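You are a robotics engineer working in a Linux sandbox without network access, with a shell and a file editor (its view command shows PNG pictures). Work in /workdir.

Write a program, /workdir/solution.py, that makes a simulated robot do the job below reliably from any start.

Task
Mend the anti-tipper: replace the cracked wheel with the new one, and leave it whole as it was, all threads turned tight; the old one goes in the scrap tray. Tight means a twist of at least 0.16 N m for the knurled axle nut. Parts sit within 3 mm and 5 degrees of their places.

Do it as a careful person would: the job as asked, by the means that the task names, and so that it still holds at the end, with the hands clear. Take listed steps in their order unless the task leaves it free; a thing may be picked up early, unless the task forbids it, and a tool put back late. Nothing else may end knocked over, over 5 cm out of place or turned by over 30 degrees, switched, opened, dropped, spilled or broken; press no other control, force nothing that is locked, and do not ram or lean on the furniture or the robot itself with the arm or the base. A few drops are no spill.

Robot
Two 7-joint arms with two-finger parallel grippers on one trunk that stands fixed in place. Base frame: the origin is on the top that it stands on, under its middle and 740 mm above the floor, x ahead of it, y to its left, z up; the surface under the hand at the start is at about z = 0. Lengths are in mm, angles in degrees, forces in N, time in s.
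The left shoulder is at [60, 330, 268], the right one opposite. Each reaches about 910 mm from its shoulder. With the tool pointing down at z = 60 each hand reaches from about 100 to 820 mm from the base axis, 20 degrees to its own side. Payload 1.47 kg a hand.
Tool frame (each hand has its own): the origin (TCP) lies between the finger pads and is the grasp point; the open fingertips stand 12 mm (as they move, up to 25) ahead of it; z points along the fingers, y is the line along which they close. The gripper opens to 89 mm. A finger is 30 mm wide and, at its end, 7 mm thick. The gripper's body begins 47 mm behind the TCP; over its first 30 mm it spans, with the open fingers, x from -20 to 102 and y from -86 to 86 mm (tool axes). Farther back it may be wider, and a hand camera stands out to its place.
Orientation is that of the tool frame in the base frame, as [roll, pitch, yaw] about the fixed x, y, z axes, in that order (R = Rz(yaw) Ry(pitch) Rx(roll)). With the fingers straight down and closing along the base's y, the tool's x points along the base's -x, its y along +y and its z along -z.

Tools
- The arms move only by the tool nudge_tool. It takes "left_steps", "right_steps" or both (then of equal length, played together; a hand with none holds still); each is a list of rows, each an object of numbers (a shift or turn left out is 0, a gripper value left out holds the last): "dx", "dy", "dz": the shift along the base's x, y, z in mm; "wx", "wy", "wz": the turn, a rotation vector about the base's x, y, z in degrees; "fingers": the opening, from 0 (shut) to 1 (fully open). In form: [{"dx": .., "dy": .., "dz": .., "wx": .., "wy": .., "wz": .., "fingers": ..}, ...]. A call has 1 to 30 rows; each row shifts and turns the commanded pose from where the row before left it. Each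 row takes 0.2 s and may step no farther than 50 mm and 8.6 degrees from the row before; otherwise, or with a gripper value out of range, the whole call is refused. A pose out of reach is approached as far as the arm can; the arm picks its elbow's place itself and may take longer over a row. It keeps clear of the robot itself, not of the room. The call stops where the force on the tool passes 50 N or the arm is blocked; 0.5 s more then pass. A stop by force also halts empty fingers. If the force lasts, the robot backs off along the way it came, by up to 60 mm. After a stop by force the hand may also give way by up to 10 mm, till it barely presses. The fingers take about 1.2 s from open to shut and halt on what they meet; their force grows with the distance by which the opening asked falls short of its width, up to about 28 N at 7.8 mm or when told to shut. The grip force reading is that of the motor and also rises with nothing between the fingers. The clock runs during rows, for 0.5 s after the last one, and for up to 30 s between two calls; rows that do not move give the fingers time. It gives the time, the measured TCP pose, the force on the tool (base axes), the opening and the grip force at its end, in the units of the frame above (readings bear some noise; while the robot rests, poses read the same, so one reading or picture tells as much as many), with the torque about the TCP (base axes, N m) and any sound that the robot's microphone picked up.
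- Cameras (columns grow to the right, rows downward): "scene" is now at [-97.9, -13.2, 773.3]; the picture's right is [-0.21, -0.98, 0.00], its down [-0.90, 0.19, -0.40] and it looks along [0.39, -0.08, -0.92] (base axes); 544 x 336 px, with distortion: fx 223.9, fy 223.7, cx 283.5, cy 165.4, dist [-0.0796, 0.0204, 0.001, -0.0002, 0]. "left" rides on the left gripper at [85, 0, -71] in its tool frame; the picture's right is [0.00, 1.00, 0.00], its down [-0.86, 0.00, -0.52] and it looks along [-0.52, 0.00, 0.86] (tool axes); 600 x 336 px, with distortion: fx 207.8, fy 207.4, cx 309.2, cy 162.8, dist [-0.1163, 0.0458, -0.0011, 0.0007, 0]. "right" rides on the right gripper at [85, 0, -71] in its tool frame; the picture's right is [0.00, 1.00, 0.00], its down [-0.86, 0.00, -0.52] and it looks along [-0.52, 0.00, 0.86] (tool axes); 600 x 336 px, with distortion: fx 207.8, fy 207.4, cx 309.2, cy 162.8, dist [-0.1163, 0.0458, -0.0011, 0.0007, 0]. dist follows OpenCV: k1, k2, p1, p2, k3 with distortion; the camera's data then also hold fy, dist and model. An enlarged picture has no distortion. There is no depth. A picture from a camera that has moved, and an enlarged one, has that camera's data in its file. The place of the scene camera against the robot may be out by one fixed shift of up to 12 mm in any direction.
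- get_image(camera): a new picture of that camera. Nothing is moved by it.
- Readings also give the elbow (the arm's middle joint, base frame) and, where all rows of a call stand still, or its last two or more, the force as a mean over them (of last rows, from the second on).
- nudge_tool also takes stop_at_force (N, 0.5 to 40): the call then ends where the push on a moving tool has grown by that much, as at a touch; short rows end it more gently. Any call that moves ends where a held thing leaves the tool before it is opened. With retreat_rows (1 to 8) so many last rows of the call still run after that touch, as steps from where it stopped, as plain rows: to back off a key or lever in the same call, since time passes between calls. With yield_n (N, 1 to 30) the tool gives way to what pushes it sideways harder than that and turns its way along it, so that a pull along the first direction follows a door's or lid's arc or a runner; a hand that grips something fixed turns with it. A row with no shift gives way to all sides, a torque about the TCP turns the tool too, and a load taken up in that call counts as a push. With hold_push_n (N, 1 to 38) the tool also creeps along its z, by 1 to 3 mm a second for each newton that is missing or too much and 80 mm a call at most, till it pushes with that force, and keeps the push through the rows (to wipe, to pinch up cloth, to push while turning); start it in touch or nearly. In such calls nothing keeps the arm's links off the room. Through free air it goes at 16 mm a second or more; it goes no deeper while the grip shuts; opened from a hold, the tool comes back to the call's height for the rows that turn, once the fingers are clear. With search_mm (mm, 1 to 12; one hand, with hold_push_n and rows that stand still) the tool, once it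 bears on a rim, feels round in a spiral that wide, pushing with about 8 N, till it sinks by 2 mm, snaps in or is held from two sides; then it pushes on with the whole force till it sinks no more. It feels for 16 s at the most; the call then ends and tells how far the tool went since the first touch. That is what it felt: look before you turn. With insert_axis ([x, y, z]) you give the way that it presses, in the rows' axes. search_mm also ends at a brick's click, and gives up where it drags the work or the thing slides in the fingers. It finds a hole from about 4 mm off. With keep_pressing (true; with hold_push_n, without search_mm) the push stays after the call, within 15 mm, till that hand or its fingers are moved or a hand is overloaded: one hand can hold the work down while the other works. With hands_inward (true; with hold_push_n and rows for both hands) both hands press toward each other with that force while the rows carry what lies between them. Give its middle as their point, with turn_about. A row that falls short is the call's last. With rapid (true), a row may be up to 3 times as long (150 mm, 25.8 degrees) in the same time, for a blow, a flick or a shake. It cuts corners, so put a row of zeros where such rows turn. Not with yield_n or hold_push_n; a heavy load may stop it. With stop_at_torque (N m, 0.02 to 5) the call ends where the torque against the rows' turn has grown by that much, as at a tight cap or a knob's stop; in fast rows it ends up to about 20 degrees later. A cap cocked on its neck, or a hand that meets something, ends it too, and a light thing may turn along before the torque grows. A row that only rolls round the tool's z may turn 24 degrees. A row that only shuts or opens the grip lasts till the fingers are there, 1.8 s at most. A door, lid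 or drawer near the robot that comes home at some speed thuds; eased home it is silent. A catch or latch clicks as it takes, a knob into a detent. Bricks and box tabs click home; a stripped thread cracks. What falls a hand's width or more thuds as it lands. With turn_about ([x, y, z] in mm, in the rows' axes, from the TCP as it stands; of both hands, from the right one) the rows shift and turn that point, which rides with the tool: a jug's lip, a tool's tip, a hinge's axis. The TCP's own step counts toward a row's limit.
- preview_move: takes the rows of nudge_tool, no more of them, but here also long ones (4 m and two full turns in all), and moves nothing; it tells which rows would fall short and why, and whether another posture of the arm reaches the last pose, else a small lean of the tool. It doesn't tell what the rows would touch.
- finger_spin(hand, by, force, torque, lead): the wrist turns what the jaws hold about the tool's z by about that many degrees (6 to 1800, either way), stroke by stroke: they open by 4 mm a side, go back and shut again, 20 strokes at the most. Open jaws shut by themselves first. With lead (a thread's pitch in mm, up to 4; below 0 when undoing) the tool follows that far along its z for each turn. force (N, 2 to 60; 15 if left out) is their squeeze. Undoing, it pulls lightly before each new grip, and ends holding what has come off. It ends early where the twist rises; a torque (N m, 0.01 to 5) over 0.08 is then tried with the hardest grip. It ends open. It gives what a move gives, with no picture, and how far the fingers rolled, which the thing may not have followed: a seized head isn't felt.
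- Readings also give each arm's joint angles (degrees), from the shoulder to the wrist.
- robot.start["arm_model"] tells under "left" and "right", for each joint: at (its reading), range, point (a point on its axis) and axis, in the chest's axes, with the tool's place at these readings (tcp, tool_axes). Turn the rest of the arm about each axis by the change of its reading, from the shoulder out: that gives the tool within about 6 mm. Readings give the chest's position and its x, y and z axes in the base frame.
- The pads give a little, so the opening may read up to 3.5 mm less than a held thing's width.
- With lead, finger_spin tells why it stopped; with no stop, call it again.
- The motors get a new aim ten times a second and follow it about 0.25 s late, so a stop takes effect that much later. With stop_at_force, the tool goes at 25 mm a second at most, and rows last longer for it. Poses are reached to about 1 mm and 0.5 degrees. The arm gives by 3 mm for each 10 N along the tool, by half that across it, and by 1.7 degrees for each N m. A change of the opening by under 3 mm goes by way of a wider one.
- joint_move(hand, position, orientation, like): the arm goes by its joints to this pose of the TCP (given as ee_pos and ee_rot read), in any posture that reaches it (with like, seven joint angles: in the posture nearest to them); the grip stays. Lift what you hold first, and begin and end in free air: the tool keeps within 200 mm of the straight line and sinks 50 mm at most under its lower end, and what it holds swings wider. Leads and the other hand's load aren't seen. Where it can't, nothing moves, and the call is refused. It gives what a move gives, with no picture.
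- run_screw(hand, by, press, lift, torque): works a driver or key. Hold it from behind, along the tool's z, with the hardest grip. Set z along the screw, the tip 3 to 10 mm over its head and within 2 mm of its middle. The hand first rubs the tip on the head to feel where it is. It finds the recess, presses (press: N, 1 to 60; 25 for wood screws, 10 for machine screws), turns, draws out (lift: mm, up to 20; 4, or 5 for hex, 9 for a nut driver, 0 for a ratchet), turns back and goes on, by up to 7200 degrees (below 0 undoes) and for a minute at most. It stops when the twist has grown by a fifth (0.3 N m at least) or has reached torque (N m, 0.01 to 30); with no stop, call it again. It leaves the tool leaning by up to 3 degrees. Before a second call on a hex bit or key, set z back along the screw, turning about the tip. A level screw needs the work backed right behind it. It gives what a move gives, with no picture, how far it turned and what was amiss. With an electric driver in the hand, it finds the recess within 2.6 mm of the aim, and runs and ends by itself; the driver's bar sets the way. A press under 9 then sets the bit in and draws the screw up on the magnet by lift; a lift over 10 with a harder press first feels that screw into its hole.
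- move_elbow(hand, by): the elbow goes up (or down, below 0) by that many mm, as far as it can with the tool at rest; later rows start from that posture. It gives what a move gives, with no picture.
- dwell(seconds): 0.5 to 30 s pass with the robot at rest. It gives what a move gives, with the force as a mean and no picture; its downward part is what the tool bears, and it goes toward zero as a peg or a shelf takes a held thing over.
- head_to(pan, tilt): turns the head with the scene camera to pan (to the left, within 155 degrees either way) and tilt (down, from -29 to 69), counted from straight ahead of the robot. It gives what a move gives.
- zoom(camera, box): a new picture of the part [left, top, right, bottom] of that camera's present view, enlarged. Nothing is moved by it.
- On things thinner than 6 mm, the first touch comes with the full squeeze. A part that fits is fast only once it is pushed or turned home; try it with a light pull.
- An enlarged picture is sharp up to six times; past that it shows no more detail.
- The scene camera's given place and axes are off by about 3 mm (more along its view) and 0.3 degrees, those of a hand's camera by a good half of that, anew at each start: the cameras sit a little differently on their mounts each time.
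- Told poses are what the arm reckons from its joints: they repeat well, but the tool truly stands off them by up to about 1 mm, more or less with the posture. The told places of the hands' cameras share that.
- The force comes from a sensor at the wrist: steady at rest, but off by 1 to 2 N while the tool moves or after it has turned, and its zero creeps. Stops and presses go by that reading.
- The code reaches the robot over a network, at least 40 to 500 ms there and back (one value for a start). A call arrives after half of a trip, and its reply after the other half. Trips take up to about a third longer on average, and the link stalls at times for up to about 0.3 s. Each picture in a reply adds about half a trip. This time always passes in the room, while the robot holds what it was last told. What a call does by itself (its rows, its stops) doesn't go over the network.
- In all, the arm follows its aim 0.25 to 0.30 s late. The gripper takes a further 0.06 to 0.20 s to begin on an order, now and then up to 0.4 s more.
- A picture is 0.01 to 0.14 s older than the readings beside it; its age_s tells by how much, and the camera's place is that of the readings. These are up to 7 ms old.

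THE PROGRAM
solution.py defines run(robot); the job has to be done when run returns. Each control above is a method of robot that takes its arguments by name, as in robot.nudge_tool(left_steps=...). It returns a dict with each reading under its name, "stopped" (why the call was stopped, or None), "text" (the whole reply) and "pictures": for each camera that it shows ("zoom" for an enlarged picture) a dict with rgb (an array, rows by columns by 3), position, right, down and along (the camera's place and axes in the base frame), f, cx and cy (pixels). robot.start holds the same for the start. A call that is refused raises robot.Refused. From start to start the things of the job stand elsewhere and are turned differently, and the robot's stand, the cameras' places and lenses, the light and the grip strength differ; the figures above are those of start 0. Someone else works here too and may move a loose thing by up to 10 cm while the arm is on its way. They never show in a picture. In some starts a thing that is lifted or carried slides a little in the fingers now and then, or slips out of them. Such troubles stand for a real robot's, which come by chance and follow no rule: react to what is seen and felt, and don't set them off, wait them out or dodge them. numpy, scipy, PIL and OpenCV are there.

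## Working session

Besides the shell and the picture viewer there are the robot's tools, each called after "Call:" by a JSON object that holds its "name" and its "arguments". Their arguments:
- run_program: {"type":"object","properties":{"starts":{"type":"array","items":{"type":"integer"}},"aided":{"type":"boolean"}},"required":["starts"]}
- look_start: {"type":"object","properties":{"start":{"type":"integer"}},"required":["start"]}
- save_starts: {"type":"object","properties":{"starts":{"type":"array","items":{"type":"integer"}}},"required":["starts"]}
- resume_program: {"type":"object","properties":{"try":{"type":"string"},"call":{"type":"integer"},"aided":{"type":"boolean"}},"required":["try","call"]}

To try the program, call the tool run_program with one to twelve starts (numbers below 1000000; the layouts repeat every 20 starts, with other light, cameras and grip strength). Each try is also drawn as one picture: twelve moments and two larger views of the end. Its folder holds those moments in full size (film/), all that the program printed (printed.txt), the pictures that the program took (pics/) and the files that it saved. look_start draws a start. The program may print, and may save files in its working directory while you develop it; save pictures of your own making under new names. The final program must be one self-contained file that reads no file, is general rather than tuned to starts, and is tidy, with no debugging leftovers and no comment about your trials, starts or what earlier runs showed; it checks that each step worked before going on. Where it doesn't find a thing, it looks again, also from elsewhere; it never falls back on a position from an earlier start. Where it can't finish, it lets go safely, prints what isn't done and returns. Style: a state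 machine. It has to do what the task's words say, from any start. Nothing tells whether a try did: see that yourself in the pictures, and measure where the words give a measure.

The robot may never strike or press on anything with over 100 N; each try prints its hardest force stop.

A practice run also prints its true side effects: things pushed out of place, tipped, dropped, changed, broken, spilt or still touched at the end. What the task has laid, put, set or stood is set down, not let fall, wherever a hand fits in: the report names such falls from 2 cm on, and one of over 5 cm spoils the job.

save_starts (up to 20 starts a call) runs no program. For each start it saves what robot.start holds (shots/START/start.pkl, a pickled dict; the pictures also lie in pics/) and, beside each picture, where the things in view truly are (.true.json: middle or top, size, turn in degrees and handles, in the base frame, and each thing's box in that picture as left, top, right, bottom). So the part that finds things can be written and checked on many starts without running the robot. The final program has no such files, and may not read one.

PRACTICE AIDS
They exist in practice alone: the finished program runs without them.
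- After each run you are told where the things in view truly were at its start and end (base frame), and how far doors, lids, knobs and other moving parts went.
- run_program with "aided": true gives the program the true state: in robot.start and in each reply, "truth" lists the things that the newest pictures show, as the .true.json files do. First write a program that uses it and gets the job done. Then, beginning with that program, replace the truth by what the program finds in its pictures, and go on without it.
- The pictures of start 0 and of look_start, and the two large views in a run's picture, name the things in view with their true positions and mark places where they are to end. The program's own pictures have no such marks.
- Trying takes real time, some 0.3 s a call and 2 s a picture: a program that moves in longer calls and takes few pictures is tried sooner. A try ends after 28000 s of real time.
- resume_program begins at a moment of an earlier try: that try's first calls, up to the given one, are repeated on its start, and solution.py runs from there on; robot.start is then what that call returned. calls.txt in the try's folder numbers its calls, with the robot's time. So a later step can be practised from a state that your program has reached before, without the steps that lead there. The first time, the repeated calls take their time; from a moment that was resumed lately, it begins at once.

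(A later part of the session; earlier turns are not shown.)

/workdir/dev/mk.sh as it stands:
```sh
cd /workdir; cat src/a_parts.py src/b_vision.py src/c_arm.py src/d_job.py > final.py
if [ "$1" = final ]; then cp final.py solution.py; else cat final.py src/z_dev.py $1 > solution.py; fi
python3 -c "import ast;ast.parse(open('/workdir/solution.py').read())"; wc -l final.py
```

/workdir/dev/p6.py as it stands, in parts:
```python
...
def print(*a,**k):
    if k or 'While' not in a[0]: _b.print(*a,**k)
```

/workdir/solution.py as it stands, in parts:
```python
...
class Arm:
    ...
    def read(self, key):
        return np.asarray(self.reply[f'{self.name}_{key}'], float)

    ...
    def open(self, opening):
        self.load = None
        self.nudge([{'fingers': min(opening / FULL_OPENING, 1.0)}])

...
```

Call:
{"name": "run_program", "arguments": {"starts": [93,92,112,113,110,114,104,95,101,108,109,111], "aided": true}}

```text
start 93: the program ran to its end; ended at 813 s after 295 calls; force stops 0; side effects: none; picture: runs/048_start93/film.png
truly, at the start (base frame, mm): new wheel middle [162.0, -68.0, 11.0], turned 168.0 degrees; knurled axle nut middle [250.0, -100.0, 74.0], turned -90.0 degrees; axle cap middle [250.0, -100.0, 89.0], turned -90.0 degrees; cracked wheel middle [250.0, -100.0, 55.0], turned -90.0 degrees; scrap tray top [331.0, -95.0, 4.0], turned 78.0 degrees; wheel leaflet middle [534.0, -120.0, 133.0], turned -85.0 degrees; marker pen middle [435.0, -490.0, 9.0], turned -82.0 degrees; scrap tray middle [331.0, -95.0, 15.0], turned 78.0 degrees; masking tape middle [540.0, -440.0, 13.0], turned -90.0 degrees; safety goggles middle [540.0, 230.0, 37.0], turned -96.0 degrees; nail brush middle [430.0, -640.0, 17.0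], turned -100.0 degrees; angle bracket middle [435.0, 220.0, 30.0], turned -65.0 degrees; spring clamp middle [552.0, -609.0, 12.0], turned -85.0 degrees; tape measure middle [670.0, -430.0, 33.0], turned -70.0 degrees
truly, at the end (base frame, mm): new wheel middle [250.0, -100.0, 55.0], turned -176.0 degrees; knurled axle nut middle [250.0, -100.0, 74.0], turned 166.0 degrees; axle cap middle [250.0, -100.0, 89.0], turned -90.0 degrees; cracked wheel middle [330.0, -95.0, 15.0], turned -150.0 degrees; scrap tray top [331.0, -95.0, 4.0], turned 78.0 degrees; sanding block middle [430.0, 370.0, 15.0], turned -78.0 degrees; glue bottle middle [530.0, 400.0, 88.0], turned -80.0 degrees; angle bracket middle [435.0, 220.0, 30.0], turned -65.0 degrees; marker pen middle [435.0, -490.0, 9.0], turned -82.0 degrees; safety goggles middle [540.0, 230.0, 37.0], turned -96.0 degrees; masking tape middle [540.0, -440.0, 13.0], turned -90.0 degrees; wheel leaflet middle [534.0, -120.0, 133.0], turned -85.0 degrees; scrap tray middle [331.0, -95.0, 15.0], turned 78.0 degrees
The nut is tight: 0.36 N m.
The anti-tipper is mended.

start 92: the program ran to its end; ended at 880 s after 310 calls; force stops 0; side effects: none; picture: runs/048_start92/film.png
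truly, at the start (base frame, mm): new wheel middle [123.0, -52.0, 11.0], turned 104.0 degrees; knurled axle nut middle [200.0, 50.0, 74.0], turned -90.0 degrees; axle cap middle [200.0, 50.0, 89.0], turned -90.0 degrees; cracked wheel middle [200.0, 50.0, 55.0], turned -90.0 degrees; scrap tray top [239.0, 142.0, 4.0], turned 50.0 degrees; wheel leaflet middle [508.0, 26.0, 133.0], turned -96.0 degrees; safety goggles middle [490.0, 380.0, 37.0], turned -96.0 degrees; scrap tray middle [239.0, 142.0, 15.0], turned 50.0 degrees; angle bracket middle [385.0, 370.0, 30.0], turned -65.0 degrees; masking tape middle [490.0, -290.0, 13.0], turned -90.0 degrees; box of wood screws middle [615.0, 370.0, 26.0], turned -85.0 degrees; marker pen middle [385.0, -340.0, 9.0], turned -82.0 degrees; tape measure middle [620.0, -280.0, 33.0], turned -70.0 degrees; glue bottle middle [480.0, 550.0, 88.0], turned -80.0 degrees
truly, at the end (base frame, mm): new wheel middle [200.0, 50.0, 55.0], turned 63.0 degrees; knurled axle nut middle [200.0, 50.0, 74.0], turned 89.0 degrees; axle cap middle [200.0, 50.0, 89.0], turned -91.0 degrees; cracked wheel middle [238.0, 144.0, 15.0], turned -168.0 degrees; scrap tray top [239.0, 142.0, 4.0], turned 50.0 degrees; angle bracket middle [385.0, 370.0, 30.0], turned -65.0 degrees; safety goggles middle [490.0, 380.0, 37.0], turned -96.0 degrees; marker pen middle [385.0, -340.0, 9.0], turned -82.0 degrees; nail brush middle [380.0, -490.0, 17.0], turned -100.0 degrees; sanding block middle [380.0, 520.0, 15.0], turned -78.0 degrees; glue bottle middle [480.0, 550.0, 88.0], turned -80.0 degrees; masking tape middle [490.0, -290.0, 13.0], turned -90.0 degrees; spring clamp middle [502.0, -459.0, 12.0], turned -85.0 degrees; scrap tray middle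 [239.0, 142.0, 15.0], turned 50.0 degrees; oil can middle [600.0, -459.0, 93.0], turned -75.0 degrees
The nut is tight: 0.39 N m.
The anti-tipper is mended.

start 112: the program ran to its end; ended at 866 s after 292 calls; force stops 0; side effects: none; picture: runs/048_start112/film.png
truly, at the start (base frame, mm): new wheel middle [123.0, -52.0, 11.0], turned 104.0 degrees; knurled axle nut middle [200.0, 50.0, 74.0], turned -90.0 degrees; axle cap middle [200.0, 50.0, 89.0], turned -90.0 degrees; cracked wheel middle [200.0, 50.0, 55.0], turned -90.0 degrees; scrap tray top [239.0, 142.0, 4.0], turned 50.0 degrees; wheel leaflet middle [508.0, 26.0, 133.0], turned -96.0 degrees; scrap tray middle [239.0, 142.0, 15.0], turned 50.0 degrees; safety goggles middle [490.0, 380.0, 37.0], turned -96.0 degrees; angle bracket middle [385.0, 370.0, 30.0], turned -65.0 degrees; masking tape middle [490.0, -290.0, 13.0], turned -90.0 degrees; marker pen middle [385.0, -340.0, 9.0], turned -82.0 degrees; tape measure middle [620.0, -280.0, 33.0], turned -70.0 degrees; box of wood screws middle [615.0, 370.0, 26.0], turned -85.0 degrees
truly, at the end (base frame, mm): new wheel middle [200.0, 50.0, 55.0], turned 44.0 degrees; knurled axle nut middle [200.0, 50.0, 74.0], turned 74.0 degrees; axle cap middle [200.0, 50.0, 89.0], turned -90.0 degrees; cracked wheel middle [239.0, 143.0, 15.0], turned -89.0 degrees; scrap tray top [239.0, 142.0, 4.0], turned 50.0 degrees; angle bracket middle [385.0, 370.0, 30.0], turned -65.0 degrees; marker pen middle [385.0, -340.0, 9.0], turned -82.0 degrees; safety goggles middle [490.0, 380.0, 37.0], turned -96.0 degrees; nail brush middle [380.0, -490.0, 17.0], turned -100.0 degrees; sanding block middle [380.0, 520.0, 15.0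], turned -78.0 degrees; glue bottle middle [480.0, 550.0, 88.0], turned -80.0 degrees; masking tape middle [490.0, -290.0, 13.0], turned -90.0 degrees; spring clamp middle [502.0, -459.0, 12.0], turned -85.0 degrees; scrap tray middle [239.0, 142.0, 15.0], turned 50.0 degrees; oil can middle [600.0, -459.0, 93.0], turned -75.0 degrees
The nut is tight: 0.41 N m.
The anti-tipper is mended.

start 113: the program ran to its end; ended at 878 s after 296 calls; force stops 0; side effects: none; picture: runs/048_start113/film.png
truly, at the start (base frame, mm): new wheel middle [162.0, -68.0, 11.0], turned 168.0 degrees; knurled axle nut middle [250.0, -100.0, 74.0], turned -90.0 degrees; axle cap middle [250.0, -100.0, 89.0], turned -90.0 degrees; cracked wheel middle [250.0, -100.0, 55.0], turned -90.0 degrees; scrap tray top [331.0, -95.0, 4.0], turned 78.0 degrees; wheel leaflet middle [534.0, -120.0, 133.0], turned -85.0 degrees; marker pen middle [435.0, -490.0, 9.0], turned -82.0 degrees; scrap tray middle [331.0, -95.0, 15.0], turned 78.0 degrees; masking tape middle [540.0, -440.0, 13.0], turned -90.0 degrees; safety goggles middle [540.0, 230.0, 37.0], turned -96.0 degrees; angle bracket middle [435.0, 220.0, 30.0], turned -65.0 degrees; nail brush middle [430.0, -640.0, 17.0], turned -100.0 degrees; spring clamp middle [552.0, -609.0, 12.0], turned -85.0 degrees; tape measure middle [670.0, -430.0, 33.0], turned -70.0 degrees; box of wood screws middle [665.0, 220.0, 26.0], turned -85.0 degrees; oil can middle [650.0, -609.0, 93.0], turned -75.0 degrees
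truly, at the end (base frame, mm): new wheel middle [250.0, -100.0, 55.0], turned 168.0 degrees; knurled axle nut middle [250.0, -100.0, 74.0], turned 165.0 degrees; axle cap middle [250.0, -100.0, 89.0], turned -90.0 degrees; cracked wheel middle [330.0, -97.0, 15.0], turned -120.0 degrees; scrap tray top [331.0, -95.0, 4.0], turned 78.0 degrees; sanding block middle [430.0, 370.0, 15.0], turned -78.0 degrees; glue bottle middle [530.0, 400.0, 88.0], turned -80.0 degrees; angle bracket middle [435.0, 220.0, 30.0], turned -65.0 degrees; marker pen middle [435.0, -490.0, 9.0], turned -82.0 degrees; safety goggles middle [540.0, 230.0, 37.0], turned -96.0 degrees; masking tape middle [540.0, -440.0, 13.0], turned -90.0 degrees; wheel leaflet middle [534.0, -120.0, 133.0], turned -85.0 degrees; scrap tray middle [331.0, -95.0, 15.0], turned 78.0 degrees
The nut is tight: 0.31 N m.
The anti-tipper is mended.

start 110: the program ran to its end; ended at 808 s after 315 calls; force stops 0; side effects: none; picture: runs/048_start110/film.png
truly, at the start (base frame, mm): new wheel middle [119.0, 0.0, 11.0], turned 27.0 degrees; knurled axle nut middle [150.0, -100.0, 74.0], turned -90.0 degrees; axle cap middle [150.0, -100.0, 89.0], turned -90.0 degrees; cracked wheel middle [150.0, -100.0, 55.0], turned -90.0 degrees; scrap tray top [85.0, 162.0, 4.0], turned -109.0 degrees; masking tape middle [440.0, -440.0, 13.0], turned -90.0 degrees; tape measure middle [570.0, -430.0, 33.0], turned -70.0 degrees; wheel leaflet middle [436.0, -152.0, 133.0], turned -87.0 degrees; marker pen middle [335.0, -490.0, 9.0], turned -82.0 degrees; spring clamp middle [452.0, -609.0, 12.0], turned -85.0 degrees; oil can middle [550.0, -609.0, 93.0], turned -75.0 degrees; safety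 goggles middle [440.0, 230.0, 37.0], turned -96.0 degrees; nail brush middle [330.0, -640.0, 17.0], turned -100.0 degrees; box of wood screws middle [565.0, 220.0, 26.0], turned -85.0 degrees; angle bracket middle [335.0, 220.0, 30.0], turned -65.0 degrees; glue bottle middle [430.0, 400.0, 88.0], turned -80.0 degrees
truly, at the end (base frame, mm): new wheel middle [150.0, -100.0, 55.0], turned -49.0 degrees; knurled axle nut middle [150.0, -100.0, 74.0], turned 106.0 degrees; axle cap middle [150.0, -100.0, 89.0], turned -135.0 degrees; cracked wheel middle [84.0, 163.0, 15.0], turned -150.0 degrees; scrap tray top [85.0, 162.0, 4.0], turned -109.0 degrees; glue bottle middle [430.0, 400.0, 88.0], turned -80.0 degrees; sanding block middle [330.0, 370.0, 15.0], turned -78.0 degrees; safety goggles middle [440.0, 230.0, 37.0], turned -96.0 degrees; angle bracket middle [335.0, 220.0, 30.0], turned -65.0 degrees; wheel leaflet middle [436.0, -152.0, 133.0], turned -87.0 degrees; marker pen middle [335.0, -490.0, 9.0], turned -82.0 degrees; masking tape middle [440.0, -440.0, 13.0], turned -90.0 degrees; duct tape middle [550.0, 380.0, 24.0], turned -90.0 degrees; tape measure middle [570.0, -430.0, 33.0], turned -70.0 degrees; nail brush middle [330.0, -640.0, 17.0], turned -100.0 degrees; spring clamp middle [452.0, -609.0, 12.0], turned -85.0 degrees
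The nut is tight: 0.46 N m.
The anti-tipper is mended.

start 114: the program ran to its end; ended at 892 s after 293 calls; force stops 0; side effects: none; picture: runs/048_start114/film.png
truly, at the start (base frame, mm): new wheel middle [130.0, 10.0, 11.0], turned 149.0 degrees; knurled axle nut middle [150.0, -50.0, 74.0], turned -90.0 degrees; axle cap middle [150.0, -50.0, 89.0], turned -90.0 degrees; cracked wheel middle [150.0, -50.0, 55.0], turned -90.0 degrees; scrap tray top [69.0, 146.0, 4.0], turned -97.0 degrees; wheel leaflet middle [401.0, -72.0, 133.0], turned -90.0 degrees; safety goggles middle [440.0, 280.0, 37.0], turned -96.0 degrees; masking tape middle [440.0, -390.0, 13.0], turned -90.0 degrees; angle bracket middle [335.0, 270.0, 30.0], turned -65.0 degrees; marker pen middle [335.0, -440.0, 9.0], turned -82.0 degrees; tape measure middle [570.0, -380.0, 33.0], turned -70.0 degrees; box of wood screws middle [565.0, 270.0, 26.0], turned -85.0 degrees
truly, at the end (base frame, mm): new wheel middle [150.0, -50.0, 55.0], turned 120.0 degrees; knurled axle nut middle [150.0, -50.0, 74.0], turned 105.0 degrees; axle cap middle [150.0, -50.0, 89.0], turned 105.0 degrees; cracked wheel middle [68.0, 146.0, 15.0], turned -60.0 degrees; scrap tray top [69.0, 146.0, 4.0], turned -97.0 degrees; glue bottle middle [430.0, 450.0, 88.0], turned -80.0 degrees; safety goggles middle [440.0, 280.0, 37.0], turned -96.0 degrees; sanding block middle [330.0, 420.0, 15.0], turned -78.0 degrees; angle bracket middle [335.0, 270.0, 30.0], turned -65.0 degrees; marker pen middle [335.0, -440.0, 9.0], turned -82.0 degrees; masking tape middle [440.0, -390.0, 13.0], turned -90.0 degrees; nail brush middle [330.0, -590.0, 17.0], turned -100.0 degrees; wheel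 leaflet middle [401.0, -72.0, 133.0], turned -90.0 degrees; duct tape middle [550.0, 430.0, 24.0], turned -90.0 degrees; tape measure middle [570.0, -380.0, 33.0], turned -70.0 degrees; spring clamp middle [452.0, -559.0, 12.0], turned -85.0 degrees
The nut is tight: 0.40 N m.
The anti-tipper is mended.

start 104: the program ran to its end; ended at 788 s after 306 calls; force stops 0; side effects: none; picture: runs/048_start104/film.png
truly, at the start (base frame, mm): new wheel middle [79.0, 227.0, 11.0], turned 95.0 degrees; knurled axle nut middle [150.0, 50.0, 74.0], turned -90.0 degrees; axle cap middle [150.0, 50.0, 89.0], turned -90.0 degrees; cracked wheel middle [150.0, 50.0, 55.0], turned -90.0 degrees; scrap tray top [219.0, 83.0, 4.0], turned 109.0 degrees; wheel leaflet middle [445.0, 4.0, 133.0], turned -92.0 degrees; safety goggles middle [440.0, 380.0, 37.0], turned -96.0 degrees; angle bracket middle [335.0, 370.0, 30.0], turned -65.0 degrees; glue bottle middle [430.0, 550.0, 88.0], turned -80.0 degrees; sanding block middle [330.0, 520.0, 15.0], turned -78.0 degrees; box of wood screws middle [565.0, 370.0, 26.0], turned -85.0 degrees; duct tape middle [550.0, 530.0, 24.0], turned -90.0 degrees; tape measure middle [570.0, -280.0, 33.0], turned -70.0 degrees; scrap tray middle [219.0, 83.0, 15.0], turned 109.0 degrees; masking tape middle [440.0, -290.0, 13.0], turned -90.0 degrees
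truly, at the end (base frame, mm): new wheel middle [150.0, 50.0, 55.0], turned 109.0 degrees; knurled axle nut middle [150.0, 50.0, 74.0], turned 104.0 degrees; axle cap middle [150.0, 50.0, 89.0], turned -46.0 degrees; cracked wheel middle [218.0, 84.0, 15.0], turned -105.0 degrees; scrap tray top [219.0, 82.0, 4.0], turned 109.0 degrees; safety goggles middle [440.0, 380.0, 37.0], turned -96.0 degrees; angle bracket middle [335.0, 370.0, 30.0], turned -65.0 degrees; marker pen middle [335.0, -340.0, 9.0], turned -82.0 degrees; nail brush middle [330.0, -490.0, 17.0], turned -100.0 degrees; glue bottle middle [430.0, 550.0, 88.0], turned -80.0 degrees; sanding block middle [330.0, 520.0, 15.0], turned -78.0 degrees; masking tape middle [440.0, -290.0, 13.0], turned -90.0 degrees; spring clamp middle [452.0, -459.0, 12.0], turned -85.0 degrees; oil can middle [550.0, -460.0, 93.0], turned -75.0 degrees; tape measure middle [570.0, -280.0, 33.0], turned -70.0 degrees; box of wood screws middle [565.0, 370.0, 26.0], turned -85.0 degrees
The nut is tight: 0.31 N m.
The anti-tipper is mended.

start 95: the program ran to its end; ended at 929 s after 317 calls; force stops 0; side effects: none; picture: runs/048_start95/film.png
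truly, at the start (base frame, mm): new wheel middle [103.0, -30.0, 11.0], turned 160.0 degrees; knurled axle nut middle [150.0, -100.0, 74.0], turned -90.0 degrees; axle cap middle [150.0, -100.0, 89.0], turned -90.0 degrees; cracked wheel middle [150.0, -100.0, 55.0], turned -90.0 degrees; scrap tray top [93.0, 166.0, 4.0], turned -99.0 degrees; wheel leaflet middle [393.0, -125.0, 133.0], turned -92.0 degrees; masking tape middle [440.0, -440.0, 13.0], turned -90.0 degrees; marker pen middle [335.0, -490.0, 9.0], turned -82.0 degrees; spring clamp middle [452.0, -609.0, 12.0], turned -85.0 degrees; tape measure middle [570.0, -430.0, 33.0], turned -70.0 degrees; oil can middle [550.0, -610.0, 93.0], turned -75.0 degrees; nail brush middle [330.0, -640.0, 17.0], turned -100.0 degrees; safety goggles middle [440.0, 230.0, 37.0], turned -96.0 degrees; box of wood screws middle [565.0, 220.0, 26.0], turned -85.0 degrees; angle bracket middle [335.0, 220.0, 30.0], turned -65.0 degrees
truly, at the end (base frame, mm): new wheel middle [150.0, -100.0, 55.0], turned -96.0 degrees; knurled axle nut middle [150.0, -100.0, 74.0], turned 89.0 degrees; axle cap middle [150.0, -100.0, 89.0], turned -90.0 degrees; cracked wheel middle [92.0, 165.0, 15.0], turned -165.0 degrees; scrap tray top [93.0, 166.0, 4.0], turned -99.0 degrees; glue bottle middle [430.0, 400.0, 88.0], turned -80.0 degrees; sanding block middle [330.0, 370.0, 15.0], turned -78.0 degrees; safety goggles middle [440.0, 230.0, 37.0], turned -96.0 degrees; angle bracket middle [335.0, 220.0, 30.0], turned -65.0 degrees; wheel leaflet middle [393.0, -125.0, 133.0], turned -92.0 degrees; marker pen middle [335.0, -490.0, 9.0], turned -82.0 degrees; masking tape middle [440.0, -440.0, 13.0], turned -90.0 degrees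; duct tape middle [550.0, 380.0, 24.0], turned -90.0 degrees; tape measure middle [570.0, -430.0, 33.0], turned -70.0 degrees; nail brush middle [330.0, -640.0, 17.0], turned -100.0 degrees; scrap tray middle [93.0, 166.0, 15.0], turned -99.0 degrees
The nut is tight: 0.27 N m.
The anti-tipper is mended.

start 101: the program ran to its end; ended at 863 s after 289 calls; force stops 0; side effects: none; picture: runs/048_start101/film.png
truly, at the start (base frame, mm): new wheel middle [76.0, -117.0, 11.0], turned 59.0 degrees; knurled axle nut middle [200.0, -100.0, 74.0], turned -90.0 degrees; axle cap middle [200.0, -100.0, 89.0], turned -90.0 degrees; cracked wheel middle [200.0, -100.0, 55.0], turned -90.0 degrees; scrap tray top [163.0, 34.0, 4.0], turned -8.0 degrees; wheel leaflet middle [506.0, -122.0, 133.0], turned -78.0 degrees; nail brush middle [380.0, -640.0, 17.0], turned -100.0 degrees; marker pen middle [385.0, -490.0, 9.0], turned -82.0 degrees; masking tape middle [490.0, -440.0, 13.0], turned -90.0 degrees; spring clamp middle [502.0, -609.0, 12.0], turned -85.0 degrees; scrap tray middle [163.0, 34.0, 15.0], turned -8.0 degrees; oil can middle [600.0, -610.0, 93.0], turned -75.0 degrees
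truly, at the end (base frame, mm): new wheel middle [200.0, -100.0, 55.0], turned 134.0 degrees; knurled axle nut middle [200.0, -100.0, 74.0], turned 90.0 degrees; axle cap middle [200.0, -100.0, 89.0], turned -90.0 degrees; cracked wheel middle [163.0, 34.0, 15.0], turned -90.0 degrees; scrap tray top [163.0, 34.0, 4.0], turned -8.0 degrees; glue bottle middle [480.0, 400.0, 88.0], turned -80.0 degrees; sanding block middle [380.0, 370.0, 15.0], turned -78.0 degrees; angle bracket middle [385.0, 220.0, 30.0], turned -65.0 degrees; safety goggles middle [490.0, 230.0, 37.0], turned -96.0 degrees; marker pen middle [385.0, -490.0, 9.0], turned -82.0 degrees; masking tape middle [490.0, -440.0, 13.0], turned -90.0 degrees; wheel leaflet middle [506.0, -122.0, 133.0], turned -78.0 degrees; nail brush middle [380.0, -640.0, 17.0], turned -100.0 degrees; duct tape middle [600.0, 380.0, 24.0], turned -90.0 degrees
The nut is tight: 0.41 N m.
The anti-tipper is mended.

start 108: the program ran to its end; ended at 802 s after 286 calls; force stops 0; side effects: none; picture: runs/048_start108/film.png
truly, at the start (base frame, mm): new wheel middle [180.0, -31.0, 11.0], turned -61.0 degrees; knurled axle nut middle [250.0, 0.0, 74.0], turned -90.0 degrees; axle cap middle [250.0, 0.0, 89.0], turned -90.0 degrees; cracked wheel middle [250.0, 0.0, 55.0], turned -90.0 degrees; scrap tray top [272.0, 276.0, 4.0], turned -79.0 degrees; safety goggles middle [540.0, 330.0, 37.0], turned -96.0 degrees; wheel leaflet middle [583.0, -51.0, 133.0], turned -94.0 degrees; angle bracket middle [435.0, 320.0, 30.0], turned -65.0 degrees; scrap tray middle [272.0, 276.0, 15.0], turned -79.0 degrees; sanding block middle [430.0, 470.0, 15.0], turned -78.0 degrees; box of wood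 screws middle [665.0, 320.0, 26.0], turned -85.0 degrees; glue bottle middle [530.0, 500.0, 88.0], turned -80.0 degrees; masking tape middle [540.0, -340.0, 13.0], turned -90.0 degrees; marker pen middle [435.0, -390.0, 9.0], turned -82.0 degrees
truly, at the end (base frame, mm): new wheel middle [250.0, 0.0, 55.0], turned -120.0 degrees; knurled axle nut middle [250.0, 0.0, 74.0], turned 22.0 degrees; axle cap middle [250.0, 0.0, 89.0], turned -90.0 degrees; cracked wheel middle [271.0, 276.0, 15.0], turned -45.0 degrees; scrap tray top [272.0, 276.0, 4.0], turned -79.0 degrees; scrap tray middle [272.0, 276.0, 15.0], turned -79.0 degrees; angle bracket middle [435.0, 320.0, 30.0], turned -65.0 degrees; marker pen middle [435.0, -390.0, 9.0], turned -82.0 degrees; sanding block middle [430.0, 470.0, 15.0], turned -78.0 degrees; safety goggles middle [540.0, 330.0, 37.0], turned -96.0 degrees; glue bottle middle [530.0, 500.0, 88.0], turned -80.0 degrees; nail brush middle [430.0, -540.0, 17.0], turned -100.0 degrees; masking tape middle [540.0, -340.0, 13.0], turned -90.0 degrees; spring clamp middle [552.0, -509.0, 12.0], turned -85.0 degrees
The nut is tight: 0.34 N m.
The anti-tipper is mended.

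start 109: the program ran to its end; ended at 816 s after 310 calls; force stops 0; side effects: none; picture: runs/048_start109/film.png
truly, at the start (base frame, mm): new wheel middle [247.0, 115.0, 11.0], turned 51.0 degrees; knurled axle nut middle [200.0, 50.0, 74.0], turned -90.0 degrees; axle cap middle [200.0, 50.0, 89.0], turned -90.0 degrees; cracked wheel middle [200.0, 50.0, 55.0], turned -90.0 degrees; scrap tray top [32.0, 146.0, 4.0], turned 87.0 degrees; wheel leaflet middle [540.0, -1.0, 133.0], turned -94.0 degrees; masking tape middle [490.0, -290.0, 13.0], turned -90.0 degrees; marker pen middle [385.0, -340.0, 9.0], turned -82.0 degrees; angle bracket middle [385.0, 370.0, 30.0], turned -65.0 degrees; safety goggles middle [490.0, 380.0, 37.0], turned -96.0 degrees; tape measure middle [620.0, -280.0, 33.0], turned -70.0 degrees
truly, at the end (base frame, mm): new wheel middle [200.0, 50.0, 55.0], turned -9.0 degrees; knurled axle nut middle [200.0, 50.0, 74.0], turned 0.0 degrees; axle cap middle [200.0, 50.0, 89.0], turned -90.0 degrees; cracked wheel middle [32.0, 128.0, 15.0], turned -105.0 degrees; scrap tray top [32.0, 146.0, 4.0], turned 87.0 degrees; angle bracket middle [385.0, 370.0, 30.0], turned -65.0 degrees; safety goggles middle [490.0, 380.0, 37.0], turned -96.0 degrees; marker pen middle [385.0, -340.0, 9.0], turned -82.0 degrees; nail brush middle [380.0, -490.0, 17.0], turned -100.0 degrees; sanding block middle [380.0, 520.0, 15.0], turned -78.0 degrees; glue bottle middle [480.0, 550.0, 88.0], turned -80.0 degrees; masking tape middle [490.0, -290.0, 13.0], turned -90.0 degrees; spring clamp middle [502.0, -459.0, 12.0], turned -85.0 degrees; oil can middle [600.0, -460.0, 93.0], turned -75.0 degrees
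The nut is tight: 0.36 N m.
The anti-tipper is mended.

start 111: the program ran to its end; ended at 862 s after 286 calls; force stops 0; side effects: none; picture: runs/048_start111/film.png
truly, at the start (base frame, mm): new wheel middle [245.0, -29.0, 11.0], turned 65.0 degrees; knurled axle nut middle [200.0, 0.0, 74.0], turned -90.0 degrees; axle cap middle [200.0, 0.0, 89.0], turned -90.0 degrees; cracked wheel middle [200.0, 0.0, 55.0], turned -90.0 degrees; scrap tray top [214.0, 253.0, 4.0], turned -96.0 degrees; wheel leaflet middle [457.0, -27.0, 133.0], turned -76.0 degrees; safety goggles middle [490.0, 330.0, 37.0], turned -96.0 degrees; masking tape middle [490.0, -340.0, 13.0], turned -90.0 degrees; angle bracket middle [385.0, 320.0, 30.0], turned -65.0 degrees; marker pen middle [385.0, -390.0, 9.0], turned -82.0 degrees; tape measure middle [620.0, -330.0, 33.0], turned -70.0 degrees; scrap tray middle [214.0, 253.0, 15.0], turned -96.0 degrees; glue bottle middle [480.0, 500.0, 88.0], turned -80.0 degrees; sanding block middle [380.0, 470.0, 15.0], turned -78.0 degrees; box of wood screws middle [615.0, 320.0, 26.0], turned -85.0 degrees; spring clamp middle [502.0, -509.0, 12.0], turned -85.0 degrees
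truly, at the end (base frame, mm): new wheel middle [200.0, 0.0, 55.0], turned 81.0 degrees; knurled axle nut middle [200.0, 0.0, 74.0], turned 89.0 degrees; axle cap middle [200.0, 0.0, 89.0], turned -30.0 degrees; cracked wheel middle [216.0, 254.0, 15.0], turned -105.0 degrees; scrap tray top [214.0, 253.0, 4.0], turned -96.0 degrees; angle bracket middle [385.0, 320.0, 30.0], turned -65.0 degrees; safety goggles middle [490.0, 330.0, 37.0], turned -96.0 degrees; marker pen middle [385.0, -390.0, 9.0], turned -82.0 degrees; sanding block middle [380.0, 470.0, 15.0], turned -78.0 degrees; glue bottle middle [480.0, 500.0, 88.0], turned -80.0 degrees; scrap tray middle [214.0, 253.0, 15.0], turned -96.0 degrees; nail brush middle [380.0, -540.0, 17.0], turned -100.0 degrees; masking tape middle [490.0, -340.0, 13.0], turned -90.0 degrees; spring clamp middle [502.0, -509.0, 12.0], turned -85.0 degrees
The nut is tight: 0.41 N m.
The anti-tipper is mended.
```

```bash
cd /workdir && sh dev/mk.sh final && wc -l solution.py && awk 'length>120' solution.py | wc -l && python3 -c "import ast;ast.parse(open('solution.py').read());print('ok')" && grep -n -i -E "truth|open\(|pickle|debug|start [0-9]|trial|earlier run" solution.py
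```

```text
1420 final.py
1420 solution.py
0
ok
806:            self.open(self.load.opening if self.load else self.read('opening'))
810:    def open(self, opening):
817:            self.open(hold.opening)
1082:        arm.open(part.opening)
1111:                arm.open(part.opening)
1135:            arm.open(max(hold.opening, part.opening))
1142:                arm.open(hold.opening)
1174:        arm.open(arm.load.opening)
1222:        arm.open(part.opening)
1352:        arm.open(NUT.opening)
```

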